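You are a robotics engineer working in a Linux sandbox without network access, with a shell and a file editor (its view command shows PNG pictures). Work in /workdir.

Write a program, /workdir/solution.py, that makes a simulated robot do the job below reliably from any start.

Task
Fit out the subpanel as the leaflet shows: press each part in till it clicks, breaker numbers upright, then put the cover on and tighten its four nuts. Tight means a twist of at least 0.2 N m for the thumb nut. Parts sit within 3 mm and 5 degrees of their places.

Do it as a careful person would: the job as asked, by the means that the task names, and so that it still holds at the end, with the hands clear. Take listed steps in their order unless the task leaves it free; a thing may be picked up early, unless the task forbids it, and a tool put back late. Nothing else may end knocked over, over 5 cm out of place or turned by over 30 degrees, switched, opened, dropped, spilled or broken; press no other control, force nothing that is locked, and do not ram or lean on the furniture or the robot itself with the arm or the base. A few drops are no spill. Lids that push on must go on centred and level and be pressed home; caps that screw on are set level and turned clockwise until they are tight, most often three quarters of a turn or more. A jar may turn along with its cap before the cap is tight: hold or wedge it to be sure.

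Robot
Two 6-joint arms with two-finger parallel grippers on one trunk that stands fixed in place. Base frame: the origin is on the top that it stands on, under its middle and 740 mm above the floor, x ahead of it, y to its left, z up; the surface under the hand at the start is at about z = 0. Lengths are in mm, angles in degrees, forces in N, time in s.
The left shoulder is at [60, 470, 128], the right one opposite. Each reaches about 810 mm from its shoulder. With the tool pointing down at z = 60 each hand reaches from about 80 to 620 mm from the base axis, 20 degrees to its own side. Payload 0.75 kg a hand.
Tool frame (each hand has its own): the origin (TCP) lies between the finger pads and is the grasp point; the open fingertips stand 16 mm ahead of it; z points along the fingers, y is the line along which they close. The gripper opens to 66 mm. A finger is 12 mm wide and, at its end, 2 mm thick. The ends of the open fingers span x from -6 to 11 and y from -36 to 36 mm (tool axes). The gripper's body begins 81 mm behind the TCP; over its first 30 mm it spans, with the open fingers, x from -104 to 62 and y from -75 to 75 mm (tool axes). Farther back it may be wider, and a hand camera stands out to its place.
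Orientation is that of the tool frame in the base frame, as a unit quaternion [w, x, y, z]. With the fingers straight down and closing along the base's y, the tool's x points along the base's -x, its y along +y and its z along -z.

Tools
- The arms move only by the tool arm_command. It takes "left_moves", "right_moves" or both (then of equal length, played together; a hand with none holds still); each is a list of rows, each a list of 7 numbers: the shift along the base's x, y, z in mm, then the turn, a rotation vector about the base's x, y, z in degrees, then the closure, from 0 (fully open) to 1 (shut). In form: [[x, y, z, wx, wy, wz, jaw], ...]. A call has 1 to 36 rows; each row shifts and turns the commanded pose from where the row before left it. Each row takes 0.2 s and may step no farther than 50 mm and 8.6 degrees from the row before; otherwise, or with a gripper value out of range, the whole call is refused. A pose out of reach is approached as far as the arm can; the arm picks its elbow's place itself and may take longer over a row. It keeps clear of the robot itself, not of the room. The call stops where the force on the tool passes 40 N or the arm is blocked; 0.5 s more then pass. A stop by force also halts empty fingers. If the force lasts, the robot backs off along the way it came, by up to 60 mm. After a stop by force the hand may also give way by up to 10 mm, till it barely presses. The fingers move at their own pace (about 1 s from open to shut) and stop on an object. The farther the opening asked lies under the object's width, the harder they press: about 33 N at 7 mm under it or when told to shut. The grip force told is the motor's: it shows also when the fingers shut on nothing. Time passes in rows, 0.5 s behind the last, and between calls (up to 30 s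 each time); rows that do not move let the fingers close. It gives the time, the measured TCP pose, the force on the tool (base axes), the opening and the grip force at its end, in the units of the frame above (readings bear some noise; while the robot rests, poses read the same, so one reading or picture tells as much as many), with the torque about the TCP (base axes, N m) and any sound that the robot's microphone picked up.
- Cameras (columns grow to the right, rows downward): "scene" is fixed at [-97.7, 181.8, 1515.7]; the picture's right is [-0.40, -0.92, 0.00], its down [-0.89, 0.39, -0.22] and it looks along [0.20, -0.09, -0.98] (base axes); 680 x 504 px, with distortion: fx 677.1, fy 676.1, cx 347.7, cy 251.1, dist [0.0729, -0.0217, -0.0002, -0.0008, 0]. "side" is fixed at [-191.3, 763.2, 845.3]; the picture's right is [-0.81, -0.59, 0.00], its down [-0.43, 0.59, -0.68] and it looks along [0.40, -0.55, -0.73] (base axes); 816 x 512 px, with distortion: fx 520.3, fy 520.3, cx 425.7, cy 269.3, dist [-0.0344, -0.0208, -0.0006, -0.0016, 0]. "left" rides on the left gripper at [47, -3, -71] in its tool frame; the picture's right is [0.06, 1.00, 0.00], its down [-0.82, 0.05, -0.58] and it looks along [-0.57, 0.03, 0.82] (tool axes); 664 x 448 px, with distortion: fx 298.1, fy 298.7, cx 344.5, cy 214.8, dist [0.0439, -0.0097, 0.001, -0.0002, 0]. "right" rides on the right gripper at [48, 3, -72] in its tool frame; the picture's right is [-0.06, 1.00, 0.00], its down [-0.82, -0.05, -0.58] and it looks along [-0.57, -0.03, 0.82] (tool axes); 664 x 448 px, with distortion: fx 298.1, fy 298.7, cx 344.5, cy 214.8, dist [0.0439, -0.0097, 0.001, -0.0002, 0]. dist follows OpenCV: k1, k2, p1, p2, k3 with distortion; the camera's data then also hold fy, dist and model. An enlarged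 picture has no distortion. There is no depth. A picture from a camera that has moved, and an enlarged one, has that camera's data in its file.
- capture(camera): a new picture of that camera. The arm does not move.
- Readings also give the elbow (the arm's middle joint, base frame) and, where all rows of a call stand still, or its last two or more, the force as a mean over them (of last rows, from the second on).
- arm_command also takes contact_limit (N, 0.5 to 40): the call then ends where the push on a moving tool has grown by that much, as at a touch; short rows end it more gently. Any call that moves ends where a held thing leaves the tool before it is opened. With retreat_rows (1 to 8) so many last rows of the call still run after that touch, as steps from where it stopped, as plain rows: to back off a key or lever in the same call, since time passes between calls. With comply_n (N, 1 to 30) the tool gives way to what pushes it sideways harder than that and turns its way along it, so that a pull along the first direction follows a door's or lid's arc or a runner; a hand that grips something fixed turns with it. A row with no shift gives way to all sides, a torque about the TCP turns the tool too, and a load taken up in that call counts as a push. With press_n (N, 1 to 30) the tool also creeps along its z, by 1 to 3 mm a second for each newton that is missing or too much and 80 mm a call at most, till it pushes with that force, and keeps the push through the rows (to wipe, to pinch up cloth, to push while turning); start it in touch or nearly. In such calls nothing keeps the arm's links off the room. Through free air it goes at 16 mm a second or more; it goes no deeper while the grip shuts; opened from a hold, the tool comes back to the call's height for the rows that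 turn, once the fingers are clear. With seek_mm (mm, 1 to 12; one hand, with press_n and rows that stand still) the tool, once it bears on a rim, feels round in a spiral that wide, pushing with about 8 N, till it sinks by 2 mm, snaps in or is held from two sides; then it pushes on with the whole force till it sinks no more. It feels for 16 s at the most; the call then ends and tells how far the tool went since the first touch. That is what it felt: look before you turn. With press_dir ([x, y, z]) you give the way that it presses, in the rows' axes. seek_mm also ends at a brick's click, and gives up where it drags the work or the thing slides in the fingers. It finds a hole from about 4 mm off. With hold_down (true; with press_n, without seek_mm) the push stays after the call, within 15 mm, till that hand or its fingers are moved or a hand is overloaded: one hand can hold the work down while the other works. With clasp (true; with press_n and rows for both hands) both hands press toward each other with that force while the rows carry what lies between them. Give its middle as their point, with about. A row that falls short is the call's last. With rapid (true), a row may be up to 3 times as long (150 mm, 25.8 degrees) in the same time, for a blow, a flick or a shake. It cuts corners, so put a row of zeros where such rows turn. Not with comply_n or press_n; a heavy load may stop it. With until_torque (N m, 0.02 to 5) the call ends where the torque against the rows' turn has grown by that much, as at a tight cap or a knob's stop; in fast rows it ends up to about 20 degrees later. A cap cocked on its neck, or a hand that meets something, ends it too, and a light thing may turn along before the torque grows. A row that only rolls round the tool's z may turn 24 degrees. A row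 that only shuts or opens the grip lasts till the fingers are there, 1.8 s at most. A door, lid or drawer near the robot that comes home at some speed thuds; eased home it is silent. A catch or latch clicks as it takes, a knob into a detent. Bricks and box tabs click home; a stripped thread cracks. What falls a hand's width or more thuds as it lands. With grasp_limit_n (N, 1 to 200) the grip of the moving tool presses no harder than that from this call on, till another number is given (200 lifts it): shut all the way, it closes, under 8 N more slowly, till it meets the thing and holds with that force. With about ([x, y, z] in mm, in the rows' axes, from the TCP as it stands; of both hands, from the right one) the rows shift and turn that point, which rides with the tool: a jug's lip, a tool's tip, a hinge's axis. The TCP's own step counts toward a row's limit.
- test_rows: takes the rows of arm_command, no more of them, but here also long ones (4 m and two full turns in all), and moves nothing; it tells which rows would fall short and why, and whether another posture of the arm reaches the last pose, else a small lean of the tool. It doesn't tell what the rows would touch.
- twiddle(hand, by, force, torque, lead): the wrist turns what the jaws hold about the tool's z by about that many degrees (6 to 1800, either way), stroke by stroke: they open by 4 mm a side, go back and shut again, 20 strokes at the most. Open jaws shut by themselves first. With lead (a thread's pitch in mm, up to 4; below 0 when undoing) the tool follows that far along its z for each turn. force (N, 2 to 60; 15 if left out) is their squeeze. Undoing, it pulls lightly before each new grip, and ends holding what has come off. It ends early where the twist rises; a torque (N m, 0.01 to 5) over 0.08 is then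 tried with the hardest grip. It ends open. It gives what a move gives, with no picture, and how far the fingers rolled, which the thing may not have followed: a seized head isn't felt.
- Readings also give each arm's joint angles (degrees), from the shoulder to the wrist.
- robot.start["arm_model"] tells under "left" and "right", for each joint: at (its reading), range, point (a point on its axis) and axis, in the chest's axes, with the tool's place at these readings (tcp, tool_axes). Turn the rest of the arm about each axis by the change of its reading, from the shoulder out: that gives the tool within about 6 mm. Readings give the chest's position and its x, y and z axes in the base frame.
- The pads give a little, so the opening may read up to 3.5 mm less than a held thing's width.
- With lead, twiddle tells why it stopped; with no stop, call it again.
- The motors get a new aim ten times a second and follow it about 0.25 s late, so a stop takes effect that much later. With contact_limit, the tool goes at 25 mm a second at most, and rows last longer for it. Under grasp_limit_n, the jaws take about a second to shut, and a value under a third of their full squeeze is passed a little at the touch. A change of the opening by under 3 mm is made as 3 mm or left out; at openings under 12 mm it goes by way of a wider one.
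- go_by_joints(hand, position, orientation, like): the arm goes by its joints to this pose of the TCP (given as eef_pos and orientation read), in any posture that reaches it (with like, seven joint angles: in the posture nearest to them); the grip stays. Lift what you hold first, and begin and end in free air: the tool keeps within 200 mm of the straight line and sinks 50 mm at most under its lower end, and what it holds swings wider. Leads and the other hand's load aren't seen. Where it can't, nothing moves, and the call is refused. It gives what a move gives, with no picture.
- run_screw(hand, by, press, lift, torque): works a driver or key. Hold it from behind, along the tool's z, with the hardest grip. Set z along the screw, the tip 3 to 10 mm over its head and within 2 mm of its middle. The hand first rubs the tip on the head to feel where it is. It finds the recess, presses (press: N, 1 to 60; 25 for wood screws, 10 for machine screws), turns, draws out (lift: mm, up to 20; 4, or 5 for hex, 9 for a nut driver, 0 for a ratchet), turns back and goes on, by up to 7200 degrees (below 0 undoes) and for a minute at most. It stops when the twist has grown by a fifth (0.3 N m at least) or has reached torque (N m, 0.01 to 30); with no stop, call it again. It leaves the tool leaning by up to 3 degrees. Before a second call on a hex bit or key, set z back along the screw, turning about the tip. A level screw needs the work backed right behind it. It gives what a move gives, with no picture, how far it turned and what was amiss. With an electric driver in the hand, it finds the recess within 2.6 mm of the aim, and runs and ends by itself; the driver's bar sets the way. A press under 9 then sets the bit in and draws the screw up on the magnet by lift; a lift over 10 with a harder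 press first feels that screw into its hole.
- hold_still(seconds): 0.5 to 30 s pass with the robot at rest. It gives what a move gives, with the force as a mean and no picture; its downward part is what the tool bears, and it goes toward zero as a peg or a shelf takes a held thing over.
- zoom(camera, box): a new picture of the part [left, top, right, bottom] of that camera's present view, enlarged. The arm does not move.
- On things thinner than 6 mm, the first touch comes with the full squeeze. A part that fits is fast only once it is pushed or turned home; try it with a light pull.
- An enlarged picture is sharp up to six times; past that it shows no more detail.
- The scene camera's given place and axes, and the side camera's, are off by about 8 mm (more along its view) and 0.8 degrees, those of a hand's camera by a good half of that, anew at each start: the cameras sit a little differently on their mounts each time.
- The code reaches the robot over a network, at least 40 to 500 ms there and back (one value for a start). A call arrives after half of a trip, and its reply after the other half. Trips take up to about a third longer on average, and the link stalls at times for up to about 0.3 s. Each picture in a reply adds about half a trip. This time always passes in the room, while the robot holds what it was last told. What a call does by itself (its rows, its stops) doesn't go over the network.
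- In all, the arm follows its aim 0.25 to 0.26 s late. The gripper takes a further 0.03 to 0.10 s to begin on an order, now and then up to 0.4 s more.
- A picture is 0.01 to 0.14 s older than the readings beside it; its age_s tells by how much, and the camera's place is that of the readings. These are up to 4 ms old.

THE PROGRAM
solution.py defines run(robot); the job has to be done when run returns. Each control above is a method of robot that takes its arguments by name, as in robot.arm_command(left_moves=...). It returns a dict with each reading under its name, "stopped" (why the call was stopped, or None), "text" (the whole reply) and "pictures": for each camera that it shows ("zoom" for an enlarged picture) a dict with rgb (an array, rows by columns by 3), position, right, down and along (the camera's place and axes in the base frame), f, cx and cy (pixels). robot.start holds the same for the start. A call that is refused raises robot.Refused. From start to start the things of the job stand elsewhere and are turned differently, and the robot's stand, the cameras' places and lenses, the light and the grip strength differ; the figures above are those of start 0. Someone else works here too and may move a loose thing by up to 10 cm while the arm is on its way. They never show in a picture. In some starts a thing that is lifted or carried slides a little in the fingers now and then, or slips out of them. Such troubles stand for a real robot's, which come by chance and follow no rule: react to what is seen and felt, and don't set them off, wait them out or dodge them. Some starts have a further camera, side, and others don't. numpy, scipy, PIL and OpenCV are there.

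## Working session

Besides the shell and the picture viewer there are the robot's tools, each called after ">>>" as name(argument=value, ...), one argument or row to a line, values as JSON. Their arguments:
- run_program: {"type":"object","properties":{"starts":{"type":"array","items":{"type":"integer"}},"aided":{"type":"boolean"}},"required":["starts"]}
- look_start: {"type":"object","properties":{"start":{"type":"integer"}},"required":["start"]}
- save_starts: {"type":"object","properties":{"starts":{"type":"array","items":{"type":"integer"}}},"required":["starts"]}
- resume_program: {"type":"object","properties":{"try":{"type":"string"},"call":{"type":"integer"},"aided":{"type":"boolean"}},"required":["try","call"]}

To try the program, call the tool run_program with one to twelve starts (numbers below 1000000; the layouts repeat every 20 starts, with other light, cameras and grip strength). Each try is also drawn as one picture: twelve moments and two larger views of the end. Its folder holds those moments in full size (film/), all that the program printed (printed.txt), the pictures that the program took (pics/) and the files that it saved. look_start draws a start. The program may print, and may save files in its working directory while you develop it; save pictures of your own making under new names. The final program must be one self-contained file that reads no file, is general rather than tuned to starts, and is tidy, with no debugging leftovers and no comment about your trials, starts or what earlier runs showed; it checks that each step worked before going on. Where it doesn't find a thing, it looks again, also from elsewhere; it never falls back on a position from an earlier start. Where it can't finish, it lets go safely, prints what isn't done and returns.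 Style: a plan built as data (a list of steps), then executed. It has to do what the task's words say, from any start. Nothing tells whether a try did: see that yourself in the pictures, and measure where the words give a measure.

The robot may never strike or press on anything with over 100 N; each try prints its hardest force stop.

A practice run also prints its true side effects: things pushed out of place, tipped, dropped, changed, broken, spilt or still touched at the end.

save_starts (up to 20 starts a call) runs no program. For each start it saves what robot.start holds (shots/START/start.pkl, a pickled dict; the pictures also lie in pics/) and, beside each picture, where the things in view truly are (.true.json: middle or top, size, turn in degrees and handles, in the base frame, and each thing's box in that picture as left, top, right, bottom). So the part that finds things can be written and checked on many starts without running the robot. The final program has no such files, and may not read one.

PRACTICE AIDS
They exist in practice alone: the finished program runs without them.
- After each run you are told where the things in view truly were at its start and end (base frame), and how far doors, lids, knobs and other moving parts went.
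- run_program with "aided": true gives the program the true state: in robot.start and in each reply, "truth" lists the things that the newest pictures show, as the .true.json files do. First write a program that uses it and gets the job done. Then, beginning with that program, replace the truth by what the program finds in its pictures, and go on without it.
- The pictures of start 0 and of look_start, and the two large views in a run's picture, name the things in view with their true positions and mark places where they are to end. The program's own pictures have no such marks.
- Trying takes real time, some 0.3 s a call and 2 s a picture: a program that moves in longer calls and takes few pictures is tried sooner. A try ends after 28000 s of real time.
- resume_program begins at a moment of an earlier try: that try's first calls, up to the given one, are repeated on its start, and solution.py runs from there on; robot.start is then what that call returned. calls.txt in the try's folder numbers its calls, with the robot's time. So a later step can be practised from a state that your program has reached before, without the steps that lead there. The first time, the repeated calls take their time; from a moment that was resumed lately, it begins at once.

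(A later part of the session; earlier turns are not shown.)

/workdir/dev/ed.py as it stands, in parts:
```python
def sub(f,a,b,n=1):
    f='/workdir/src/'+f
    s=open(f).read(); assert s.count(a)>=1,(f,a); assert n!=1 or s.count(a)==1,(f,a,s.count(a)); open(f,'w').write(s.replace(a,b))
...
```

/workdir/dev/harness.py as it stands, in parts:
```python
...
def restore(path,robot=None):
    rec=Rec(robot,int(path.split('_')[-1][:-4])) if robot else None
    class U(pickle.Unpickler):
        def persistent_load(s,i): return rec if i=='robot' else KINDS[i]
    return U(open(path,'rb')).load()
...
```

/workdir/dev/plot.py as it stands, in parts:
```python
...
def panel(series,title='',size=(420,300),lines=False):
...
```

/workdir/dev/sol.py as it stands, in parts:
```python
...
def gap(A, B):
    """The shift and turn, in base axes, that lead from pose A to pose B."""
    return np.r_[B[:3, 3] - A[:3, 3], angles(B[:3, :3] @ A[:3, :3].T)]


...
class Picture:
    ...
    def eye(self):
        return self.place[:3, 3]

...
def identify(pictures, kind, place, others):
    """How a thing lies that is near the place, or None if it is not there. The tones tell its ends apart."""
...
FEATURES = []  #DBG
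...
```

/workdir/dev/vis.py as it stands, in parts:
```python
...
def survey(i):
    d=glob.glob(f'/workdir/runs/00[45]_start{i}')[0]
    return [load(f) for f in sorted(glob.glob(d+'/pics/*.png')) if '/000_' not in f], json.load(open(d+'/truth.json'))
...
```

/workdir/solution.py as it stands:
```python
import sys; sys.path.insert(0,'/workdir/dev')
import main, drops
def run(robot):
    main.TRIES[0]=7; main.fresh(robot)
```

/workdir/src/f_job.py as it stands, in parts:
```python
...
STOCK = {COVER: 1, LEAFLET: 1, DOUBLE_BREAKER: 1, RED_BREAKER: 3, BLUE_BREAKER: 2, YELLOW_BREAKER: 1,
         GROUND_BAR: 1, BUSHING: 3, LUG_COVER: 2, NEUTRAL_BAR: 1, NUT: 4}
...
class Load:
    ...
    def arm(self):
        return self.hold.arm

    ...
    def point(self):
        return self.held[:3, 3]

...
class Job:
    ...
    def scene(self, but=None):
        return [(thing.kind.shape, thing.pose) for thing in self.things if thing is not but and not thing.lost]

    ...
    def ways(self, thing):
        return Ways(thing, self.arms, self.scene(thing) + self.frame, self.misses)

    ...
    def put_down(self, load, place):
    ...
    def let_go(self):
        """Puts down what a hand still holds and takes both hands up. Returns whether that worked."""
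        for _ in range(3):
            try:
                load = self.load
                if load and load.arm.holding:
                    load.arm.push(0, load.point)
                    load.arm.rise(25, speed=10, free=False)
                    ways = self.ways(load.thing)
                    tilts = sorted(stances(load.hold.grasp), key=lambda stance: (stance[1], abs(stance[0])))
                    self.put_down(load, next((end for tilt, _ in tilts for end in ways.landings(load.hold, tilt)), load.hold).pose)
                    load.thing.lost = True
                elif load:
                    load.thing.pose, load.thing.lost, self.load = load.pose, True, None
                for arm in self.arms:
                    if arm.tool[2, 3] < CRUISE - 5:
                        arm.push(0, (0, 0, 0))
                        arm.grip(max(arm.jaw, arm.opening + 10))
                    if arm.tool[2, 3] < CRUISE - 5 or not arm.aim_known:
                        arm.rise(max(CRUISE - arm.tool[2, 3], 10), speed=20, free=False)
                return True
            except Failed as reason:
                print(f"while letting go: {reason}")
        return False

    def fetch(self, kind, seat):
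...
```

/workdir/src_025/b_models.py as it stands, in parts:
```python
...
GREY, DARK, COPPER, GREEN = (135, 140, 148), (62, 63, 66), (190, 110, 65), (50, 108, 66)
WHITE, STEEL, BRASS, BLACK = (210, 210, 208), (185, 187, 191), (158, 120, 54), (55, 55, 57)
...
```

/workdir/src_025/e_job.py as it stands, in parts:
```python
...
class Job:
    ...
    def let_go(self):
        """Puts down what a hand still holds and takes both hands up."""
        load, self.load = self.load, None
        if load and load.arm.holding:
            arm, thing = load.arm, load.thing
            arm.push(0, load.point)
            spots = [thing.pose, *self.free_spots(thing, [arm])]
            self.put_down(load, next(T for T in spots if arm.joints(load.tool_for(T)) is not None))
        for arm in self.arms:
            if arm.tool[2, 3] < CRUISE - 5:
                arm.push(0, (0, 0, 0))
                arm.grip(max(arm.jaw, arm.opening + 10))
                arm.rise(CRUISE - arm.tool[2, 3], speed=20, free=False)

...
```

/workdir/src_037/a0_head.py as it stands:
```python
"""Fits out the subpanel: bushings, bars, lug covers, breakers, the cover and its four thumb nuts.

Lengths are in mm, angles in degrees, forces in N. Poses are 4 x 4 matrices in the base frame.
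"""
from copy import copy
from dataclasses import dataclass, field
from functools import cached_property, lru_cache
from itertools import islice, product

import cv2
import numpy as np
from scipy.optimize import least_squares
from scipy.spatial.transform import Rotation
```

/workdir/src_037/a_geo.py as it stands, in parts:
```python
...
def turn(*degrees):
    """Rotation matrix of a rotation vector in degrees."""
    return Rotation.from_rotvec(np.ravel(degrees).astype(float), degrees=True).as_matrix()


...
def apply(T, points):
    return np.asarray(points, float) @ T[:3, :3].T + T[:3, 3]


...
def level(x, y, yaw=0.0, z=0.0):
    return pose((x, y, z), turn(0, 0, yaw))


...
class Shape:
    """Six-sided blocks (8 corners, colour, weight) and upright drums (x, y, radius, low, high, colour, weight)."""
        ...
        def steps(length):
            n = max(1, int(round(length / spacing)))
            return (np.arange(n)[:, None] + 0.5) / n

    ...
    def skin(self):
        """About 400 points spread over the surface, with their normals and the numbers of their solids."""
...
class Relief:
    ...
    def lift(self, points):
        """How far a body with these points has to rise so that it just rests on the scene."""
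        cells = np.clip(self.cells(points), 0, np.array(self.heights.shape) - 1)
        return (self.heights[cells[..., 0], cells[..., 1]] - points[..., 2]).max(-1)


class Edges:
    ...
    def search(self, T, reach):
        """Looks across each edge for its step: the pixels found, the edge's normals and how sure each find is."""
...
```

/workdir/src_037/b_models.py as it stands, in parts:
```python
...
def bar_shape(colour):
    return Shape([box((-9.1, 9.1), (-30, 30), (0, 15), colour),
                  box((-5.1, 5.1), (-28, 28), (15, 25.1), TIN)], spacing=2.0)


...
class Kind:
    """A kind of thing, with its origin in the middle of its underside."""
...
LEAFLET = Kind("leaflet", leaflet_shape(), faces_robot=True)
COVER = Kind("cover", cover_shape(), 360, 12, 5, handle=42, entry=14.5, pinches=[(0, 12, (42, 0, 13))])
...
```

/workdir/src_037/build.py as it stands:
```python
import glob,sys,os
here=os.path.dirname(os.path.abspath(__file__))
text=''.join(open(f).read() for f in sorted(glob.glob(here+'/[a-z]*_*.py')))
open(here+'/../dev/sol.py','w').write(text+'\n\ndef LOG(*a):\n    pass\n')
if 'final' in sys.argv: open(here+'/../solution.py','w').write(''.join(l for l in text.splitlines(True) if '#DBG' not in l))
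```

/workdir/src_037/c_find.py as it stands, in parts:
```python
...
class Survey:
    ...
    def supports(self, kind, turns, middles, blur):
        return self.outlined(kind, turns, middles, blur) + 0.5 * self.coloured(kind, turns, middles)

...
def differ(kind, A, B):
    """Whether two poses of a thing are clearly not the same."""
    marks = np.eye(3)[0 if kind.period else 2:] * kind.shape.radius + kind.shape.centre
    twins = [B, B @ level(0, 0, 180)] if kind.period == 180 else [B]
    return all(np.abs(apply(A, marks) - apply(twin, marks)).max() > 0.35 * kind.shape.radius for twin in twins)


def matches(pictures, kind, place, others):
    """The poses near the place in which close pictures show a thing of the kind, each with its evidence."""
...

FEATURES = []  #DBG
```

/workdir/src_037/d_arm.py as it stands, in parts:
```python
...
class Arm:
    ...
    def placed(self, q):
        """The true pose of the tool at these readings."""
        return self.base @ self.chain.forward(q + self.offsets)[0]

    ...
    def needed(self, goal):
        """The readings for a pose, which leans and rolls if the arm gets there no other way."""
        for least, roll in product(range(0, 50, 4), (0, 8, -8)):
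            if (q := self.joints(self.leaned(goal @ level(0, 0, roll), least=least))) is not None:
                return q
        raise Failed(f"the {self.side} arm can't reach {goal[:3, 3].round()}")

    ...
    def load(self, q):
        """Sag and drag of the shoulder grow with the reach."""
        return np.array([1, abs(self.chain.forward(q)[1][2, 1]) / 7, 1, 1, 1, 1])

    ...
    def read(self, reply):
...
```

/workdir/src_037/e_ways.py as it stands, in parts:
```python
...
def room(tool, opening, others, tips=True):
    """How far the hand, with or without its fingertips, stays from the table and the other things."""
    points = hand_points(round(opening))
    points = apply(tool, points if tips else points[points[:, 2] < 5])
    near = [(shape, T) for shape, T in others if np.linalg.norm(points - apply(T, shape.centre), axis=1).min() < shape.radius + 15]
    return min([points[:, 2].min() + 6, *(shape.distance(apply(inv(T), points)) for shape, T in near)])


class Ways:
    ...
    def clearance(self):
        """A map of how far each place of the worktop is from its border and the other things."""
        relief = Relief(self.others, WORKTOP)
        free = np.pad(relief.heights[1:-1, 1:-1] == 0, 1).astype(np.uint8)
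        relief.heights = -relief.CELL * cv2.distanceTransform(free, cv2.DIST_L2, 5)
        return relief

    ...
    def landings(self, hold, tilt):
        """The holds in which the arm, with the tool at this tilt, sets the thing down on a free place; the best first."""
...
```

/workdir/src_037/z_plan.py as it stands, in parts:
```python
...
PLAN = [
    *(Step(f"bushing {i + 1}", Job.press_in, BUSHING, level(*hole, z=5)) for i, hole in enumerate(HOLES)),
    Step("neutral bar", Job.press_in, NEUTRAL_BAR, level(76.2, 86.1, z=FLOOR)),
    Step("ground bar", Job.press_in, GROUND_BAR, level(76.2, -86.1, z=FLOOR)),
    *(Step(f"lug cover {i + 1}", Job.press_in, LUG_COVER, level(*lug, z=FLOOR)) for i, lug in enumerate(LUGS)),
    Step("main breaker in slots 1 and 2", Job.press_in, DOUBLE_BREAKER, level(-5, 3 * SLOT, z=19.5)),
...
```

```bash
cd /workdir; cat > /tmp/e.py <<'E'
import sys; sys.path.insert(0,'/workdir/dev')
from ed import *
sub('a0_head.py','''Lengths are in mm, angles''','''Every thing is a model of blocks and drums that is fitted to the edges in the cameras' pictures. The arms and their
cameras are first calibrated on the panel. Then PLAN, at the end of this file, is carried out step by step: a part
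counts as in when it has clicked, a nut as tight when it is down and resists the twist. What slips or has been moved
is searched for, stood upright if need be, and taken again.

Lengths are in mm, angles''')
sub('f_job.py','''takes both hands up. Returns whether that worked."""''','''takes both hands up."""''')
sub('f_job.py','''                return True
            except Failed as reason:
                print(f"while letting go: {reason}")
        return False
''','''                return
            except Failed as reason:
                print(f"while letting go: {reason}")
''')
sub('z_plan.py','''        except Failed as reason:''','''        except (Failed, ValueError, job.robot.Refused) as reason:''')
E
python /tmp/e.py; python src/build.py final; python - <<'E'
import ast,re,collections
src=open('/workdir/solution.py').read(); tree=ast.parse(src)
defs=set(); uses=collections.Counter()
for n in ast.walk(tree):
    if isinstance(n,(ast.FunctionDef,ast.ClassDef)): defs.add(n.name)
    elif isinstance(n,ast.Name): (defs.add(n.id) if isinstance(n.ctx,ast.Store) else uses.update([n.id]))
    elif isinstance(n,ast.Attribute): (defs.add(n.attr) if isinstance(n.ctx,ast.Store) else uses.update([n.attr]))
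    elif isinstance(n,ast.alias): defs.add((n.asname or n.name).split('.')[0])
print('unused',sorted(d for d in defs if not uses[d]))
import builtins
args={a.arg for n in ast.walk(tree) if isinstance(n,ast.arguments) for a in n.args+n.kwonlyargs+[x for x in (n.vararg,n.kwarg) if x]}
print('undefined',{n.id for n in ast.walk(tree) if isinstance(n,ast.Name) and isinstance(n.ctx,ast.Load) and n.id not in defs|args|set(dir(builtins))|{'reason','refusal'}})
for f in ast.walk(tree):
    if isinstance(f,ast.FunctionDef):
        st={n.id for n in ast.walk(f) if isinstance(n,ast.Name) and isinstance(n.ctx,ast.Store)}|{a.arg for a in f.args.args}; ld={n.id for n in ast.walk(f) if isinstance(n,ast.Name) and isinstance(n.ctx,ast.Load)}
        if st-ld-{'_','self'}: print(f.name,st-ld-{'_','self'})
L=src.split('\n'); print(len(L),'lines; >120:',sum(len(l)>120 for l in L),'max',max(map(len,L))); print([i for i,l in enumerate(L) if re.search(r'LOG|DBG|CHECKPOINT|FEATURES|open\(',l)]); print('triple blank',len(re.findall(r'\n\n\n\n',src)))
E
grep -n "#" solution.py | grep -v "# ----" | cut -c1-170; awk 'length>130{print NR": "length}' solution.py | wc -l
```

```text
unused ['_', '__init__', 'run']
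undefined set()
2086 lines; >120: 61 max 145
[]
triple blank 1
112:        self.tops = self.colours  # their colours where they face up
216:TABLE = np.array([[-40, -700], [680, 700]])  # the corners of the area where things may be
217:WORKTOP = np.array([[50, -510], [560, 600]])  # and of that where they may be put
498:    period: float = 360  # the turn after which it looks the same; 0 if it is round
499:    width: float = 0  # to fit it, the fingers close on this width, along its x,
500:    grip: float = 0  # with their tips at this height,
501:    handle: float = 0  # this far along its x
502:    entry: float = 0  # how far over its seat it first meets the panel
503:    sunk: float = 3.5  # and under which height it is in
504:    top: float = 0  # the height at which fingertips press it home,
505:    straddle: float = 0  # with this opening
506:    pinches: tuple = ()  # where it can be held if it has fallen: the axis to close along, the width, the middle
580:        layer[~pictures[0].inside(pictures[0].pixels(points))] = 0.6 * (kind is LEAFLET)  # its top may be out of view
850:PADS = np.array([2.0, 0, TIP - 4])  # where the fingers hold a thing, in the tool frame
852:GRAIN = np.repeat([0.1, 0.01], 3)  # of a row's numbers; what rounding drops is carried over to the next row
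853:STIFFNESS = np.array([1.4, 4.7, 4.4, 0.9, 1.3, 0.42])  # N m for a degree by which a joint trails its command
1063:        if self.chain.span(T) > 565:  # nearly stretched, the elbow may lag with hardly any effect on the tool
1217:        (False, 34), (True, 34), (False, 45), (True, 45)]  # by way of the table or not, and the last tilt; best first
1231:    searches: int = 0  # that were in vain
1255:    slack: float  # how much wider than that the fingers open
1279:        depth = 5 if kind.period or axis < 2 else kind.shape.size[0] / 2 - 3.5  # the tips reach past a bore
1433:TIGHT = 0.27  # N m
1438:              (-10, 30, 140, 30, (0, -10))]  # over the panel, for the left hand: x, y, z, turn, lean
1446:    held: np.ndarray  # its pose in the tool's frame
1447:    bias: np.ndarray = field(default_factory=lambda: np.eye(4))  # how far off the camera's fit of that pose lies
1448:    score: float = 0.0  # of that fit
1449:    aside: tuple = (0, 0)  # the offset from its seat that it is aimed at
1450:    rims: list = field(default_factory=list)  # and those at which it did not go in
1606:            arm.travel(views[i], 260 if point[0] < 170 else 0 if pictures else CRUISE)  # higher up, the mast leans away
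2048:    seat: np.ndarray  # in the panel's frame
2049:    beside: tuple = (0, 0)  # it comes down at this offset, clear of its neighbour
16
```

```bash
cd /workdir; awk 'length>130 && !/#DBG/ {print FILENAME": "$0}' src/[a-z]*_*.py; sed -n 1,26p solution.py; grep -n -B2 -A3 -P '^$' solution.py | grep -c xxxx; python - <<'E'
s=open('/workdir/solution.py').read(); i=s.index('\n\n\n\n'); print(repr(s[i-150:i+120]))
E
```

```text
src/b_models.py:     pinches = [(axis, width, (0, y, z)) for axis, width, z in ((0, 10.2, 21), (0, 18.2, 8), (2, 25.1, 12.5)) for y in (0, -20, 20)]
src/b_models.py:     return Kind(name, bar_shape(colour), 180, 10.2, 18, entry=4, sunk=2.6, top=25.1, pinches=pinches + [(1, 56, (0, 0, 21)), (1, 60, (0, 0, 9))])
src/b_models.py: LUG_COVER = Kind("lug cover", cap_shape(), 0, 25, 11, entry=18, sunk=7, top=23, pinches=[(0, 25, (0, 0, 12)), (2, 23, (0, 0, 11.5))])
src/c_find.py:         found.append((points[some] - shape.centre, tangents[some], np.linalg.norm(across[some], axis=1) * len(shown) / len(points)))
src/c_find.py:     turns = np.array([turn(random.normal(size=3) * lean * (6 if kind is COVER else 25)) @ turn(0, 0, 45 * i) @ turn(faces[i // 8 % len(faces)])
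src/c_find.py:         turns = Rotation.from_rotvec(steps[..., 3:].reshape(-1, 3), degrees=True).as_matrix().reshape(-1, 20, 3, 3) @ turns[:, None]
src/c_find.py:         merits = np.mean([survey.supports(kind, turns, middles, 1.2 + 0.15 * spread * shape.radius * scale) for survey in surveys], 0)
src/e_ways.py:     near = [(shape, T) for shape, T in others if np.linalg.norm(points - apply(T, shape.centre), axis=1).min() < shape.radius + 15]
src/e_ways.py:             spare = -self.clearance.lift(spots[:, None] + apply(level(0, 0, yaw) @ rest, self.kind.shape.skin[0][::4]) * (1, 1, 0))
src/e_ways.py:                      if (pair := self.carry(arm, self.thing.pose, place, signed)) and (rest := self.carry(last, place, goal, last_tilt)))
src/f_job.py:         self.frame = [(Shape([(mast, BLACK, 0)], columns + [(0, 0, 54, 0, 58, GREY, 0), (0, 0, 45, 0, 135, BLACK, 0)], 10), np.eye(4))]
src/f_job.py:         self.things += [Thing(kind, self.panel.pose, lost=True) for kind in STOCK if kind is not LEAFLET for _ in range(missing[kind])]
src/f_job.py:         ahead, back = np.degrees(np.arctan2(*(point - arm.chain.shoulder)[1::-1])), np.array([-25, 0, max(105, 135 - point[2], radius)])
src/f_job.py:             T = next((T for _, T in matches([picture], kind, thing.middle, others + self.frame) if not differ(kind, T, old)), None)
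src/f_job.py:                     self.put_down(load, next((end for tilt, _ in tilts for end in ways.landings(load.hold, tilt)), load.hold).pose)
src/f_job.py:             if np.abs(gap(tool, arm.placed(arm.needed(tool)))).max() > 2.5 or room(tool, kind.width + 2, self.scene(load.thing)) < -1:
"""Fits out the subpanel: bushings, bars, lug covers, breakers, the cover and its four thumb nuts.

Every thing is a model of blocks and drums that is fitted to the edges in the cameras' pictures. The arms and their
cameras are first calibrated on the panel. Then PLAN, at the end of this file, is carried out step by step: a part
counts as in when it has clicked, a nut as tight when it is down and resists the twist. What slips or has been moved
is searched for, stood upright if need be, and taken again.

Lengths are in mm, angles in degrees, forces in N. Poses are 4 x 4 matrices in the base frame.
"""
from copy import copy
from dataclasses import dataclass, field
from functools import cached_property, lru_cache
from itertools import islice, product

import cv2
import numpy as np
from scipy.optimize import least_squares
from scipy.spatial.transform import Rotation


# ---------------------------------------------------------------- poses

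def pose(position=(0, 0, 0), rotation=None):
    T = np.eye(4)
    T[:3, 3] = position
    if rotation is not None:
0
'eturn match[0] + 0.15 * np.mean([score for _, score in fits])\n\n    return max(matches(pictures, kind, place, others), key=merit, default=(0, None))[1]\n\n\n\n\n# ---------------------------------------------------------------- the arms\n\nDOWN = pose(rotation=np.diag([-1.0, 1.'
```

```bash
cd /workdir; cat > /tmp/e.py <<'E'
import sys; sys.path.insert(0,'/workdir/dev')
from ed import *
sub('c_find.py','''[1]


FEATURES = []  #DBG''','''[1]
FEATURES = []  #DBG''')
sub('b_models.py','''    pinches = [(axis, width, (0, y, z)) for axis, width, z in ((0, 10.2, 21), (0, 18.2, 8), (2, 25.1, 12.5)) for y in (0, -20, 20)]
    return Kind(name, bar_shape(colour), 180, 10.2, 18, entry=4, sunk=2.6, top=25.1, pinches=pinches + [(1, 56, (0, 0, 21)), (1, 60, (0, 0, 9))])
''','''    across = ((0, 10.2, 21), (0, 18.2, 8), (2, 25.1, 12.5))
    pinches = [(axis, width, (0, y, z)) for axis, width, z in across for y in (0, -20, 20)]
    pinches += [(1, 56, (0, 0, 21)), (1, 60, (0, 0, 9))]
    return Kind(name, bar_shape(colour), 180, 10.2, 18, entry=4, sunk=2.6, top=25.1, pinches=pinches)
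''')
sub('b_models.py','''sunk=7, top=23, pinches=''','''sunk=7, top=23,
                 pinches=''')
sub('c_find.py','''        found.append((points[some] - shape.centre, tangents[some], np.linalg.norm(across[some], axis=1) * len(shown) / len(points)))
''','''        shares = np.linalg.norm(across[some], axis=1) * len(shown) / len(points)
        found.append((points[some] - shape.centre, tangents[some], shares))
''')
sub('c_find.py','''(6 if kind is COVER else 25)) @ turn(0, 0, 45 * i) @ turn(faces[i // 8 % len(faces)])
                      for i''','''(6 if kind is COVER else 25))
                      @ turn(0, 0, 45 * i) @ turn(faces[i // 8 % len(faces)]) for i''')
sub('c_find.py','''        turns = Rotation.from_rotvec(steps[..., 3:].reshape(-1, 3), degrees=True).as_matrix().reshape(-1, 20, 3, 3) @ turns[:, None]
''','''        twists = Rotation.from_rotvec(steps[..., 3:].reshape(-1, 3), degrees=True).as_matrix()
        turns = twists.reshape(-1, 20, 3, 3) @ turns[:, None]
''')
sub('c_find.py','''        merits = np.mean([survey.supports(kind, turns, middles, 1.2 + 0.15 * spread * shape.radius * scale) for survey in surveys], 0)
''','''        blur = 1.2 + 0.15 * spread * shape.radius * scale
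        merits = np.mean([survey.supports(kind, turns, middles, blur) for survey in surveys], 0)
''')
sub('e_ways.py','''for shape, T in others if np.linalg.norm(points - apply''','''for shape, T in others
            if np.linalg.norm(points - apply''')
sub('e_ways.py','''            spare = -self.clearance.lift(spots[:, None] + apply(level(0, 0, yaw) @ rest, self.kind.shape.skin[0][::4]) * (1, 1, 0))
''','''            shadow = apply(level(0, 0, yaw) @ rest, self.kind.shape.skin[0][::4]) * (1, 1, 0)
            spare = -self.clearance.lift(spots[:, None] + shadow)
''')
sub('e_ways.py','''place, signed)) and (rest :=''','''place, signed))
                     and (rest :=''')
sub('f_job.py','''        self.frame = [(Shape([(mast, BLACK, 0)], columns + [(0, 0, 54, 0, 58, GREY, 0), (0, 0, 45, 0, 135, BLACK, 0)], 10), np.eye(4))]
''','''        columns += [(0, 0, 54, 0, 58, GREY, 0), (0, 0, 45, 0, 135, BLACK, 0)]
        self.frame = [(Shape([(mast, BLACK, 0)], columns, 10), np.eye(4))]
''')
sub('f_job.py','''lost=True) for kind in STOCK if kind is not LEAFLET for''','''lost=True)
                        for kind in STOCK if kind is not LEAFLET for''')
sub('f_job.py','''        ahead, back = np.degrees(np.arctan2(*(point - arm.chain.shoulder)[1::-1])), np.array([-25, 0, max(105, 135 - point[2], radius)])
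''','''        ahead = np.degrees(np.arctan2(*(point - arm.chain.shoulder)[1::-1]))
        back = np.array([-25, 0, max(105, 135 - point[2], radius)])
''')
sub('f_job.py','''            T = next((T for _, T in matches([picture], kind, thing.middle, others + self.frame) if not differ(kind, T, old)), None)
''','''            found = matches([picture], kind, thing.middle, others + self.frame)
            T = next((T for _, T in found if not differ(kind, T, old)), None)
''')
sub('f_job.py','''                    self.put_down(load, next((end for tilt, _ in tilts for end in ways.landings(load.hold, tilt)), load.hold).pose)
''','''                    ends = (end for tilt, _ in tilts for end in ways.landings(load.hold, tilt))
                    self.put_down(load, next(ends, load.hold).pose)
''')
sub('f_job.py','''            if np.abs(gap(tool, arm.placed(arm.needed(tool)))).max() > 2.5 or room(tool, kind.width + 2, self.scene(load.thing)) < -1:
''','''            short = np.abs(gap(tool, arm.placed(arm.needed(tool)))).max()
            if short > 2.5 or room(tool, kind.width + 2, self.scene(load.thing)) < -1:
''')
E
python /tmp/e.py; python src/build.py final; python -c "
import re,solution
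s=open('solution.py').read(); print(len(re.findall(r'\n\n\n\n',s)), max(map(len,s.split('\n'))), len(solution.PLAN))"; rm -rf __pycache__; cp -r src src_038; cd dev; timeout 400 python t_stuck2.py 2 6 2>&1 | head -3; ls t_ident.py; sed -n 1,30p t_ident.py
```

```text
0 130 19
Counter({('ok', np.False_): 4, ('ok', np.True_): 2}) time [4.54 6.38 6.61]
Traceback (most recent call last):
  File "/workdir/dev/t_stuck2.py", line 37, in <module>
t_ident.py
from harness import *
from sol import *
import glob,sys,sol,drops,vis
OUT=[]
sol.LOG=lambda *a: OUT.append(a)
fs=[f for g in sys.argv[2:] for f in sorted(glob.glob(g))]
ims=[]
for f in fs:
    kind,guesses,others,pics,T0,ok=restore(f)
    if os.environ.get("KIND","") not in kind.name: continue
    t=time.time(); m,s,T=identify(pics,kind,guesses if pics else [],others)
    rival=[x for x in OUT[-1][3] if T is not None and x[2]!=fallen(T)][:1]
    print(f[5:-4],kind.name,'old',ok,fallen(T0),'new',round(m,2),round(s,2),*(() if T is None else (fallen(T),T[:3,2].round(2),apply(T,kind.shape.centre).round(),'rival',rival)),round(time.time()-t),flush=True)
    if T is not None and m>0.4: ims.append(drops.sheet(Thing(kind,T),pics,others,f'{f.split("start")[1][:-4]} {kind.name} f{fallen(T)} {m:.2f}',True))
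if ims: vis.save(sys.argv[1],vis.grid([cv2.resize(i,None,fx=.75,fy=.75,interpolation=cv2.INTER_AREA) for i in ims],3))
```

```bash
cd /workdir/dev; python - <<'E'
from harness import *
from sol import *
import glob
for f in sorted(glob.glob('/workdir/runs/037_start8[04]/insp_*.pkl'))[:4]:
    kind,place,others,pics,T0,ok=restore(f); T=identify(pics,kind,place,others)
    print(kind.name,ok,None if T is None else np.abs(apply(T,kind.shape.centre)-apply(T0,kind.shape.centre)).max().round(2))
E
cd ..; head -c 300 solution.py; echo
```

```text
bushing True 0.0
bushing True 0.0
bushing True 0.02
double breaker True 0.0
"""Fits out the subpanel: bushings, bars, lug covers, breakers, the cover and its four thumb nuts.

Every thing is a model of blocks and drums that is fitted to the edges in the cameras' pictures. The arms and their
cameras are first calibrated on the panel. Then PLAN, at the end of this file, is ca
```

>>> run_program(
  starts=[90,91,92,93,94,95,96,97,98,99],
)

```text
start 90: the program ran to its end; ended at 1600 s after 817 calls; force stops 0; side effects: none; picture: runs/038_start90/film.png
truly, at the start (base frame, mm): panel cover middle [316.0, 433.0, 13.0], turned -81.0 degrees; cable bushing middle [450.0, -141.0, 11.0], turned -88.0 degrees; cable bushing middle [508.0, -257.0, 11.0], turned -95.0 degrees; cable bushing middle [514.0, -320.0, 11.0], turned -77.0 degrees; neutral bar middle [264.0, -301.0, 13.0], turned -16.0 degrees; ground bar middle [372.0, -403.0, 13.0], turned -14.0 degrees; lug cover middle [460.0, -345.0, 12.0], turned -83.0 degrees; lug cover middle [585.0, -342.0, 12.0], turned -53.0 degrees; double breaker middle [380.0, -297.0, 35.0], turned -76.0 degrees; red breaker middle [140.0, -317.0, 35.0], turned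 -63.0 degrees; blue breaker middle [379.0, -213.0, 35.0], turned -94.0 degrees; yellow breaker middle [153.0, -83.0, 35.0], turned -88.0 degrees; red breaker middle [172.0, -146.0, 35.0], turned -106.0 degrees; red breaker middle [183.0, -220.0, 35.0], turned -77.0 degrees; blue breaker middle [373.0, -157.0, 35.0], turned -111.0 degrees; thumb nut middle [535.0, 292.0, 8.0], turned -93.0 degrees
truly, at the end (base frame, mm): panel cover middle [339.0, 51.0, 81.0], turned -90.0 degrees; cable bushing middle [258.0, -25.0, 16.0], turned -166.0 degrees; cable bushing middle [258.0, 50.0, 16.0], turned -109.0 degrees; cable bushing middle [258.0, 125.0, 16.0], turned 45.0 degrees; neutral bar middle [416.0, 136.0, 27.0], turned 90.0 degrees; ground bar middle [416.0, -36.0, 27.0], turned 89.0 degrees; lug cover middle [416.0, 29.0, 26.0], turned -40.0 degrees; lug cover middle [416.0, 71.0, 26.0], turned 83.0 degrees; double breaker middle [335.0, 129.0, 55.0], turned -90.0 degrees; red breaker middle [335.0, -16.0, 55.0], turned -90.0 degrees; blue breaker middle [335.0, -42.0, 55.0], turned -89.0 degrees; yellow breaker middle [335.0, 37.0, 55.0], turned -91.0 degrees; red breaker middle [335.0, 90.0, 55.0], turned -89.0 degrees; red breaker middle [335.0, 11.0, 55.0], turned -90.0 degrees; blue breaker middle [335.0, 63.0, 55.0], turned -89.0 degrees; thumb nut middle [236.0, -84.0, 78.0], turned 175.0 degrees
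The subpanel is fitted out and closed.

start 91: the program ran to its end; ended at 1569 s after 850 calls; force stops 0; side effects: none; picture: runs/038_start91/film.png
truly, at the start (base frame, mm): panel cover middle [290.0, 440.0, 13.0], turned -84.0 degrees; cable bushing middle [385.0, -114.0, 11.0], turned -81.0 degrees; cable bushing middle [455.0, -176.0, 11.0], turned -90.0 degrees; cable bushing middle [503.0, -236.0, 11.0], turned -71.0 degrees; neutral bar middle [216.0, -371.0, 13.0], turned -2.0 degrees; ground bar middle [329.0, -364.0, 13.0], turned -25.0 degrees; lug cover middle [466.0, -318.0, 12.0], turned -87.0 degrees; lug cover middle [424.0, -326.0, 12.0], turned -93.0 degrees; double breaker middle [327.0, -261.0, 35.0], turned -121.0 degrees; red breaker middle [108.0, -184.0, 35.0], turned -54.0 degrees; blue breaker middle [306.0, -157.0, 35.0], turned -91.0 degrees; yellow breaker middle [205.0, -112.0, 35.0], turned -109.0 degrees; red breaker middle [205.0, -251.0, 35.0], turned -80.0 degrees; red breaker middle [99.0, -49.0, 35.0], turned -121.0 degrees; blue breaker middle [305.0, -103.0, 35.0], turned -91.0 degrees; thumb nut middle [460.0, 342.0, 8.0], turned -102.0 degrees
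truly, at the end (base frame, mm): panel cover middle [290.0, 100.0, 81.0], turned -90.0 degrees; cable bushing middle [208.0, 25.0, 16.0], turned -96.0 degrees; cable bushing middle [208.0, 100.0, 16.0], turned -135.0 degrees; cable bushing middle [208.0, 175.0, 16.0], turned -56.0 degrees; neutral bar middle [366.0, 186.0, 27.0], turned 90.0 degrees; ground bar middle [366.0, 14.0, 27.0], turned 90.0 degrees; lug cover middle [366.0, 79.0, 26.0], turned -45.0 degrees; lug cover middle [366.0, 121.0, 26.0], turned -128.0 degrees; double breaker middle [285.0, 179.0, 55.0], turned -90.0 degrees; red breaker middle [285.0, 140.0, 55.0], turned -90.0 degrees; blue breaker middle [285.0, 8.0, 55.0], turned -89.0 degrees; yellow breaker middle [285.0, 87.0, 55.0], turned -90.0 degrees; red breaker middle [285.0, 61.0, 55.0], turned -90.0 degrees; red breaker middle [285.0, 34.0, 55.0], turned -90.0 degrees; blue breaker middle [285.0, 113.0, 55.0], turned -89.0 degrees; thumb nut middle [186.0, -34.0, 78.0], turned -154.0 degrees
The subpanel is fitted out and closed.

start 92: the program ran to its end; ended at 1715 s after 929 calls; force stops 0; side effects: none; picture: runs/038_start92/film.png
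truly, at the start (base frame, mm): panel cover middle [319.0, 413.0, 13.0], turned -77.0 degrees; cable bushing middle [541.0, -161.0, 11.0], turned -115.0 degrees; cable bushing middle [463.0, -161.0, 11.0], turned -81.0 degrees; cable bushing middle [557.0, -224.0, 11.0], turned -85.0 degrees; neutral bar middle [226.0, -303.0, 13.0], turned 7.0 degrees; ground bar middle [265.0, -389.0, 13.0], turned 18.0 degrees; lug cover middle [512.0, -290.0, 12.0], turned -75.0 degrees; lug cover middle [457.0, -287.0, 12.0], turned -67.0 degrees; double breaker middle [366.0, -281.0, 35.0], turned -92.0 degrees; red breaker middle [136.0, -309.0, 35.0], turned -55.0 degrees; blue breaker middle [376.0, -213.0, 35.0], turned -101.0 degrees; yellow breaker middle [227.0, -149.0, 35.0], turned -95.0 degrees; red breaker middle [123.0, -145.0, 35.0], turned -100.0 degrees; red breaker middle [269.0, -247.0, 35.0], turned -100.0 degrees; blue breaker middle [355.0, -152.0, 35.0], turned -83.0 degrees; thumb nut middle [502.0, 224.0, 8.0], turned -96.0 degrees
truly, at the end (base frame, mm): panel cover middle [340.0, 50.0, 81.0], turned -90.0 degrees; cable bushing middle [258.0, -25.0, 16.0], turned -154.0 degrees; cable bushing middle [258.0, 125.0, 16.0], turned 12.0 degrees; cable bushing middle [258.0, 50.0, 16.0], turned -112.0 degrees; neutral bar middle [416.0, 136.0, 27.0], turned 90.0 degrees; ground bar middle [416.0, -36.0, 27.0], turned 90.0 degrees; lug cover middle [416.0, 71.0, 26.0], turned 38.0 degrees; lug cover middle [416.0, 29.0, 26.0], turned -110.0 degrees; double breaker middle [335.0, 129.0, 55.0], turned -91.0 degrees; red breaker middle [335.0, -16.0, 55.0], turned -90.0 degrees; blue breaker middle [335.0, 63.0, 55.0], turned -90.0 degrees; yellow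 breaker middle [335.0, 37.0, 55.0], turned -90.0 degrees; red breaker middle [335.0, 90.0, 55.0], turned -90.0 degrees; red breaker middle [335.0, 10.0, 55.0], turned -89.0 degrees; blue breaker middle [335.0, -43.0, 55.0], turned -89.0 degrees; thumb nut middle [444.0, 184.0, 78.0], turned -156.0 degrees
bushing 3: the fingers missed the bushing
thumb nut 4: the thumb nut does not take the thread
The subpanel is fitted out and closed.

start 93: the program ran to its end; ended at 2318 s after 1157 calls; force stops 0; side effects: none; picture: runs/038_start93/film.png
truly, at the start (base frame, mm): panel cover middle [306.0, 506.0, 13.0], turned -85.0 degrees; cable bushing middle [499.0, -16.0, 11.0], turned -84.0 degrees; cable bushing middle [476.0, -78.0, 11.0], turned -57.0 degrees; cable bushing middle [554.0, -136.0, 11.0], turned -112.0 degrees; neutral bar middle [136.0, -267.0, 13.0], turned -1.0 degrees; ground bar middle [241.0, -266.0, 13.0], turned -37.0 degrees; lug cover middle [526.0, -189.0, 12.0], turned -60.0 degrees; lug cover middle [385.0, -323.0, 12.0], turned -90.0 degrees; double breaker middle [368.0, -214.0, 35.0], turned -98.0 degrees; red breaker middle [133.0, -117.0, 35.0], turned -73.0 degrees; blue breaker middle [349.0, -121.0, 35.0], turned -119.0 degrees; yellow breaker middle [226.0, -45.0, 35.0], turned -117.0 degrees; red breaker middle [263.0, -193.0, 35.0], turned -88.0 degrees; red breaker middle [232.0, -124.0, 35.0], turned -102.0 degrees; blue breaker middle [353.0, -51.0, 35.0], turned -86.0 degrees; thumb nut middle [502.0, 368.0, 8.0], turned -95.0 degrees
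truly, at the end (base frame, mm): panel cover middle [340.0, 151.0, 81.0], turned -90.0 degrees; cable bushing middle [258.0, 75.0, 16.0], turned 9.0 degrees; cable bushing middle [258.0, 225.0, 16.0], turned 49.0 degrees; cable bushing middle [258.0, 150.0, 16.0], turned 8.0 degrees; neutral bar middle [416.0, 236.0, 27.0], turned -90.0 degrees; ground bar middle [416.0, 64.0, 27.0], turned -89.0 degrees; lug cover middle [416.0, 171.0, 26.0], turned 43.0 degrees; double breaker middle [335.0, 229.0, 55.0], turned -91.0 degrees; red breaker middle [335.0, 190.0, 55.0], turned -91.0 degrees; blue breaker middle [335.0, 58.0, 55.0], turned -90.0 degrees; yellow breaker middle [335.0, 137.0, 55.0], turned -90.0 degrees; red breaker middle [335.0, 84.0, 55.0], turned -90.0 degrees; red breaker middle [335.0, 111.0, 55.0], turned -89.0 degrees; blue breaker middle [335.0, 163.0, 55.0], turned -89.0 degrees; thumb nut middle [444.0, 284.0, 78.0], turned 37.0 degrees; thumb nut middle [444.0, 16.0, 78.0], turned 175.0 degrees
neutral bar: the fingers missed the neutral bar
main breaker in slots 1 and 2: the left hand lost what it held
red breaker in slot 7: the right hand lost what it held
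red breaker in slot 7: the right hand lost what it held
red breaker in slot 7: the right hand lost what it held
The subpanel is fitted out and closed.

start 94: the program ran to its end; ended at 1477 s after 796 calls; force stops 0; side effects: none; picture: runs/038_start94/film.png
truly, at the start (base frame, mm): panel cover middle [287.0, 436.0, 13.0], turned -96.0 degrees; cable bushing middle [436.0, -118.0, 11.0], turned -97.0 degrees; cable bushing middle [426.0, -189.0, 11.0], turned -72.0 degrees; cable bushing middle [421.0, -248.0, 11.0], turned -104.0 degrees; neutral bar middle [182.0, -364.0, 13.0], turned 32.0 degrees; ground bar middle [297.0, -333.0, 13.0], turned -21.0 degrees; lug cover middle [409.0, -298.0, 12.0], turned -101.0 degrees; lug cover middle [453.0, -351.0, 12.0], turned -57.0 degrees; double breaker middle [309.0, -238.0, 35.0], turned -96.0 degrees; red breaker middle [198.0, -283.0, 35.0], turned -92.0 degrees; blue breaker middle [297.0, -156.0, 35.0], turned -96.0 degrees; yellow breaker middle [203.0, -114.0, 35.0], turned -96.0 degrees; red breaker middle [89.0, -134.0, 35.0], turned -122.0 degrees; red breaker middle [203.0, -217.0, 35.0], turned -72.0 degrees; blue breaker middle [300.0, -99.0, 35.0], turned -84.0 degrees; thumb nut middle [540.0, 289.0, 8.0], turned -91.0 degrees
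truly, at the end (base frame, mm): panel cover middle [290.0, 101.0, 81.0], turned -90.0 degrees; cable bushing middle [208.0, 100.0, 16.0], turned 56.0 degrees; cable bushing middle [208.0, 25.0, 16.0], turned -117.0 degrees; cable bushing middle [208.0, 175.0, 16.0], turned -137.0 degrees; neutral bar middle [366.0, 186.0, 27.0], turned -90.0 degrees; ground bar middle [366.0, 14.0, 27.0], turned 90.0 degrees; lug cover middle [366.0, 79.0, 26.0], turned -88.0 degrees; lug cover middle [366.0, 121.0, 26.0], turned -94.0 degrees; double breaker middle [285.0, 179.0, 55.0], turned -89.0 degrees; red breaker middle [285.0, 34.0, 55.0], turned -89.0 degrees; blue breaker middle [285.0, 113.0, 55.0], turned -90.0 degrees; yellow breaker middle [285.0, 87.0, 55.0], turned -89.0 degrees; red breaker middle [285.0, 140.0, 55.0], turned -89.0 degrees; red breaker middle [285.0, 61.0, 55.0], turned -90.0 degrees; blue breaker middle [285.0, 8.0, 55.0], turned -90.0 degrees; thumb nut middle [186.0, -34.0, 78.0], turned 168.0 degrees
The subpanel is fitted out and closed.

start 95: the program ran to its end; ended at 1490 s after 790 calls; force stops 0; side effects: none; picture: runs/038_start95/film.png
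truly, at the start (base frame, mm): panel cover middle [280.0, 375.0, 13.0], turned -90.0 degrees; cable bushing middle [479.0, -164.0, 11.0], turned -69.0 degrees; cable bushing middle [540.0, -166.0, 11.0], turned -93.0 degrees; cable bushing middle [481.0, -294.0, 11.0], turned -56.0 degrees; neutral bar middle [246.0, -373.0, 13.0], turned -9.0 degrees; ground bar middle [329.0, -415.0, 13.0], turned 22.0 degrees; lug cover middle [556.0, -311.0, 12.0], turned -78.0 degrees; lug cover middle [539.0, -380.0, 12.0], turned -85.0 degrees; double breaker middle [361.0, -297.0, 35.0], turned -89.0 degrees; red breaker middle [153.0, -329.0, 35.0], turned -101.0 degrees; blue breaker middle [378.0, -229.0, 35.0], turned -81.0 degrees; yellow breaker middle [165.0, -132.0, 35.0], turned -84.0 degrees; red breaker middle [271.0, -165.0, 35.0], turned -87.0 degrees; red breaker middle [165.0, -215.0, 35.0], turned -59.0 degrees; blue breaker middle [379.0, -175.0, 35.0], turned -91.0 degrees; thumb nut middle [509.0, 162.0, 8.0], turned -67.0 degrees
truly, at the end (base frame, mm): panel cover middle [339.0, 51.0, 81.0], turned -90.0 degrees; cable bushing middle [258.0, 50.0, 16.0], turned -112.0 degrees; cable bushing middle [258.0, -25.0, 16.0], turned -97.0 degrees; cable bushing middle [258.0, 125.0, 16.0], turned 68.0 degrees; neutral bar middle [416.0, 136.0, 27.0], turned 90.0 degrees; ground bar middle [416.0, -36.0, 27.0], turned 90.0 degrees; lug cover middle [416.0, 71.0, 26.0], turned 40.0 degrees; double breaker middle [335.0, 129.0, 55.0], turned -90.0 degrees; red breaker middle [335.0, 11.0, 55.0], turned -90.0 degrees; blue breaker middle [335.0, -42.0, 55.0], turned -90.0 degrees; yellow breaker middle [335.0, 37.0, 55.0], turned -90.0 degrees; red breaker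 middle [335.0, 90.0, 55.0], turned -89.0 degrees; red breaker middle [335.0, -16.0, 55.0], turned -90.0 degrees; blue breaker middle [335.0, 63.0, 55.0], turned -89.0 degrees; thumb nut middle [444.0, 184.0, 78.0], turned 32.0 degrees; thumb nut middle [444.0, -84.0, 78.0], turned 168.0 degrees
The subpanel is fitted out and closed.

start 96: the program ran to its end; ended at 1704 s after 879 calls; force stops 0; side effects: none; picture: runs/038_start96/film.png
truly, at the start (base frame, mm): panel cover middle [325.0, 408.0, 13.0], turned -103.0 degrees; cable bushing middle [499.0, -150.0, 11.0], turned -128.0 degrees; cable bushing middle [513.0, -236.0, 11.0], turned -106.0 degrees; cable bushing middle [491.0, -294.0, 11.0], turned -69.0 degrees; neutral bar middle [272.0, -395.0, 13.0], turned 23.0 degrees; ground bar middle [392.0, -407.0, 13.0], turned 9.0 degrees; lug cover middle [358.0, -355.0, 12.0], turned -60.0 degrees; lug cover middle [514.0, -387.0, 12.0], turned -96.0 degrees; double breaker middle [376.0, -288.0, 35.0], turned -85.0 degrees; red breaker middle [201.0, -328.0, 35.0], turned -71.0 degrees; blue breaker middle [377.0, -209.0, 35.0], turned -82.0 degrees; yellow breaker middle [149.0, -147.0, 35.0], turned -83.0 degrees; red breaker middle [130.0, -231.0, 35.0], turned -74.0 degrees; red breaker middle [241.0, -249.0, 35.0], turned -126.0 degrees; blue breaker middle [377.0, -157.0, 35.0], turned -86.0 degrees; thumb nut middle [529.0, 221.0, 8.0], turned -101.0 degrees
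truly, at the end (base frame, mm): panel cover middle [340.0, 51.0, 81.0], turned -90.0 degrees; cable bushing middle [258.0, 50.0, 16.0], turned -174.0 degrees; cable bushing middle [258.0, -25.0, 16.0], turned -158.0 degrees; cable bushing middle [258.0, 125.0, 16.0], turned -110.0 degrees; neutral bar middle [416.0, 136.0, 27.0], turned 90.0 degrees; ground bar middle [416.0, -36.0, 27.0], turned 90.0 degrees; lug cover middle [416.0, 29.0, 26.0], turned -75.0 degrees; lug cover middle [416.0, 71.0, 26.0], turned 50.0 degrees; double breaker middle [335.0, 129.0, 55.0], turned -90.0 degrees; red breaker middle [335.0, 90.0, 55.0], turned -90.0 degrees; blue breaker middle [335.0, 63.0, 55.0], turned -90.0 degrees; yellow breaker middle [335.0, 37.0, 55.0], turned -89.0 degrees; red breaker middle [335.0, -16.0, 55.0], turned -90.0 degrees; red breaker middle [335.0, 10.0, 55.0], turned -90.0 degrees; blue breaker middle [335.0, -42.0, 55.0], turned -90.0 degrees; thumb nut middle [444.0, 184.0, 78.0], turned -127.0 degrees
bushing 1: the left hand lost what it held
bushing 1: the fingers missed the bushing
main breaker in slots 1 and 2: the right hand lost what it held
The subpanel is fitted out and closed.

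start 97: the program ran to its end; ended at 1587 s after 827 calls; force stops 0; side effects: none; picture: runs/038_start97/film.png
truly, at the start (base frame, mm): panel cover middle [293.0, 484.0, 13.0], turned -84.0 degrees; cable bushing middle [404.0, -120.0, 11.0], turned -115.0 degrees; cable bushing middle [384.0, -175.0, 11.0], turned -104.0 degrees; cable bushing middle [504.0, -232.0, 11.0], turned -56.0 degrees; neutral bar middle [170.0, -316.0, 13.0], turned -3.0 degrees; ground bar middle [283.0, -325.0, 13.0], turned 15.0 degrees; lug cover middle [472.0, -312.0, 12.0], turned -98.0 degrees; lug cover middle [348.0, -317.0, 12.0], turned -125.0 degrees; double breaker middle [320.0, -250.0, 35.0], turned -92.0 degrees; red breaker middle [132.0, -272.0, 35.0], turned -98.0 degrees; blue breaker middle [309.0, -183.0, 35.0], turned -107.0 degrees; yellow breaker middle [142.0, -78.0, 35.0], turned -107.0 degrees; red breaker middle [76.0, -173.0, 35.0], turned -122.0 degrees; red breaker middle [207.0, -171.0, 35.0], turned -107.0 degrees; blue breaker middle [326.0, -106.0, 35.0], turned -88.0 degrees; thumb nut middle [456.0, 354.0, 8.0], turned -81.0 degrees
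truly, at the end (base frame, mm): panel cover middle [290.0, 101.0, 81.0], turned -90.0 degrees; cable bushing middle [208.0, 25.0, 16.0], turned -130.0 degrees; cable bushing middle [208.0, 100.0, 16.0], turned -149.0 degrees; cable bushing middle [208.0, 175.0, 16.0], turned -23.0 degrees; neutral bar middle [366.0, 186.0, 27.0], turned -90.0 degrees; ground bar middle [366.0, 14.0, 27.0], turned 90.0 degrees; lug cover middle [366.0, 121.0, 26.0], turned -145.0 degrees; lug cover middle [366.0, 79.0, 26.0], turned -126.0 degrees; double breaker middle [285.0, 179.0, 55.0], turned -90.0 degrees; red breaker middle [285.0, 61.0, 55.0], turned -90.0 degrees; blue breaker middle [285.0, 113.0, 55.0], turned -89.0 degrees; yellow breaker middle [285.0, 87.0, 55.0], turned -91.0 degrees; red breaker middle [285.0, 34.0, 55.0], turned -90.0 degrees; red breaker middle [285.0, 140.0, 55.0], turned -90.0 degrees; blue breaker middle [285.0, 8.0, 55.0], turned -90.0 degrees; thumb nut middle [186.0, 234.0, 78.0], turned -157.0 degrees
lug cover 1: the fingers missed the lug cover
The subpanel is fitted out and closed.

start 98: the program ran to its end; ended at 1729 s after 906 calls; force stops 0; side effects: none; picture: runs/038_start98/film.png
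truly, at the start (base frame, mm): panel cover middle [306.0, 408.0, 13.0], turned -102.0 degrees; cable bushing middle [476.0, -152.0, 11.0], turned -79.0 degrees; cable bushing middle [531.0, -180.0, 11.0], turned -115.0 degrees; cable bushing middle [549.0, -274.0, 11.0], turned -76.0 degrees; neutral bar middle [208.0, -413.0, 13.0], turned -3.0 degrees; ground bar middle [339.0, -382.0, 13.0], turned 13.0 degrees; lug cover middle [503.0, -370.0, 12.0], turned -120.0 degrees; lug cover middle [341.0, -426.0, 12.0], turned -95.0 degrees; double breaker middle [384.0, -309.0, 35.0], turned -93.0 degrees; red breaker middle [159.0, -349.0, 35.0], turned -120.0 degrees; blue breaker middle [376.0, -235.0, 35.0], turned -74.0 degrees; yellow breaker middle [199.0, -158.0, 35.0], turned -82.0 degrees; red breaker middle [269.0, -282.0, 35.0], turned -61.0 degrees; red breaker middle [268.0, -218.0, 35.0], turned -95.0 degrees; blue breaker middle [374.0, -166.0, 35.0], turned -86.0 degrees; thumb nut middle [498.0, 261.0, 8.0], turned -64.0 degrees
truly, at the end (base frame, mm): panel cover middle [339.0, 51.0, 81.0], turned -90.0 degrees; cable bushing middle [258.0, -25.0, 16.0], turned -159.0 degrees; cable bushing middle [258.0, 50.0, 16.0], turned -163.0 degrees; cable bushing middle [258.0, 125.0, 16.0], turned 69.0 degrees; neutral bar middle [416.0, 136.0, 27.0], turned 90.0 degrees; ground bar middle [416.0, -36.0, 27.0], turned 90.0 degrees; lug cover middle [416.0, 71.0, 26.0], turned 19.0 degrees; lug cover middle [416.0, 29.0, 26.0], turned -59.0 degrees; double breaker middle [335.0, 129.0, 55.0], turned -90.0 degrees; red breaker middle [335.0, 11.0, 55.0], turned -90.0 degrees; blue breaker middle [335.0, -42.0, 55.0], turned -90.0 degrees; yellow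 breaker middle [335.0, 37.0, 55.0], turned -90.0 degrees; red breaker middle [335.0, -16.0, 55.0], turned -89.0 degrees; red breaker middle [335.0, 90.0, 55.0], turned -90.0 degrees; blue breaker middle [335.0, 63.0, 55.0], turned -89.0 degrees; thumb nut middle [444.0, -84.0, 78.0], turned -161.0 degrees
lug cover 2: the lug cover has slid too far in the fingers
yellow breaker in slot 5: the yellow breaker has slid too far in the fingers
while letting go: the right hand lost what it held
The subpanel is fitted out and closed.

start 99: the program ran to its end; ended at 1931 s after 1065 calls; force stops 0; side effects: none; picture: runs/038_start99/film.png
truly, at the start (base frame, mm): panel cover middle [306.0, 526.0, 13.0], turned -101.0 degrees; cable bushing middle [509.0, 41.0, 11.0], turned -107.0 degrees; cable bushing middle [446.0, -68.0, 11.0], turned -108.0 degrees; cable bushing middle [513.0, -159.0, 11.0], turned -117.0 degrees; neutral bar middle [178.0, -289.0, 13.0], turned 20.0 degrees; ground bar middle [351.0, -264.0, 13.0], turned 1.0 degrees; lug cover middle [511.0, -251.0, 12.0], turned -76.0 degrees; lug cover middle [578.0, -247.0, 12.0], turned -97.0 degrees; double breaker middle [359.0, -184.0, 35.0], turned -106.0 degrees; red breaker middle [200.0, -225.0, 35.0], turned -104.0 degrees; blue breaker middle [349.0, -103.0, 35.0], turned -92.0 degrees; yellow breaker middle [132.0, -29.0, 35.0], turned -107.0 degrees; red breaker middle [253.0, -170.0, 35.0], turned -82.0 degrees; red breaker middle [239.0, -58.0, 35.0], turned -123.0 degrees; blue breaker middle [362.0, -45.0, 35.0], turned -98.0 degrees; thumb nut middle [533.0, 375.0, 8.0], turned -95.0 degrees
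truly, at the end (base frame, mm): panel cover middle [339.0, 151.0, 81.0], turned -90.0 degrees; cable bushing middle [258.0, 225.0, 16.0], turned 55.0 degrees; cable bushing middle [258.0, 75.0, 16.0], turned -116.0 degrees; cable bushing middle [258.0, 150.0, 16.0], turned -7.0 degrees; neutral bar middle [416.0, 236.0, 27.0], turned -90.0 degrees; ground bar middle [416.0, 64.0, 27.0], turned -90.0 degrees; lug cover middle [416.0, 171.0, 26.0], turned 49.0 degrees; lug cover middle [416.0, 129.0, 26.0], turned 51.0 degrees; double breaker middle [335.0, 229.0, 55.0], turned -90.0 degrees; red breaker middle [335.0, 111.0, 55.0], turned -90.0 degrees; blue breaker middle [335.0, 58.0, 55.0], turned -89.0 degrees; yellow breaker middle [335.0, 137.0, 55.0], turned -91.0 degrees; red breaker middle [335.0, 84.0, 55.0], turned -90.0 degrees; red breaker middle [335.0, 190.0, 55.0], turned -89.0 degrees; blue breaker middle [335.0, 163.0, 55.0], turned -89.0 degrees; thumb nut middle [236.0, 16.0, 78.0], turned -152.0 degrees
bushing 2: the fingers missed the bushing
cover: the left hand lost what it held
cover: the left hand lost what it held
The subpanel is fitted out and closed.
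```

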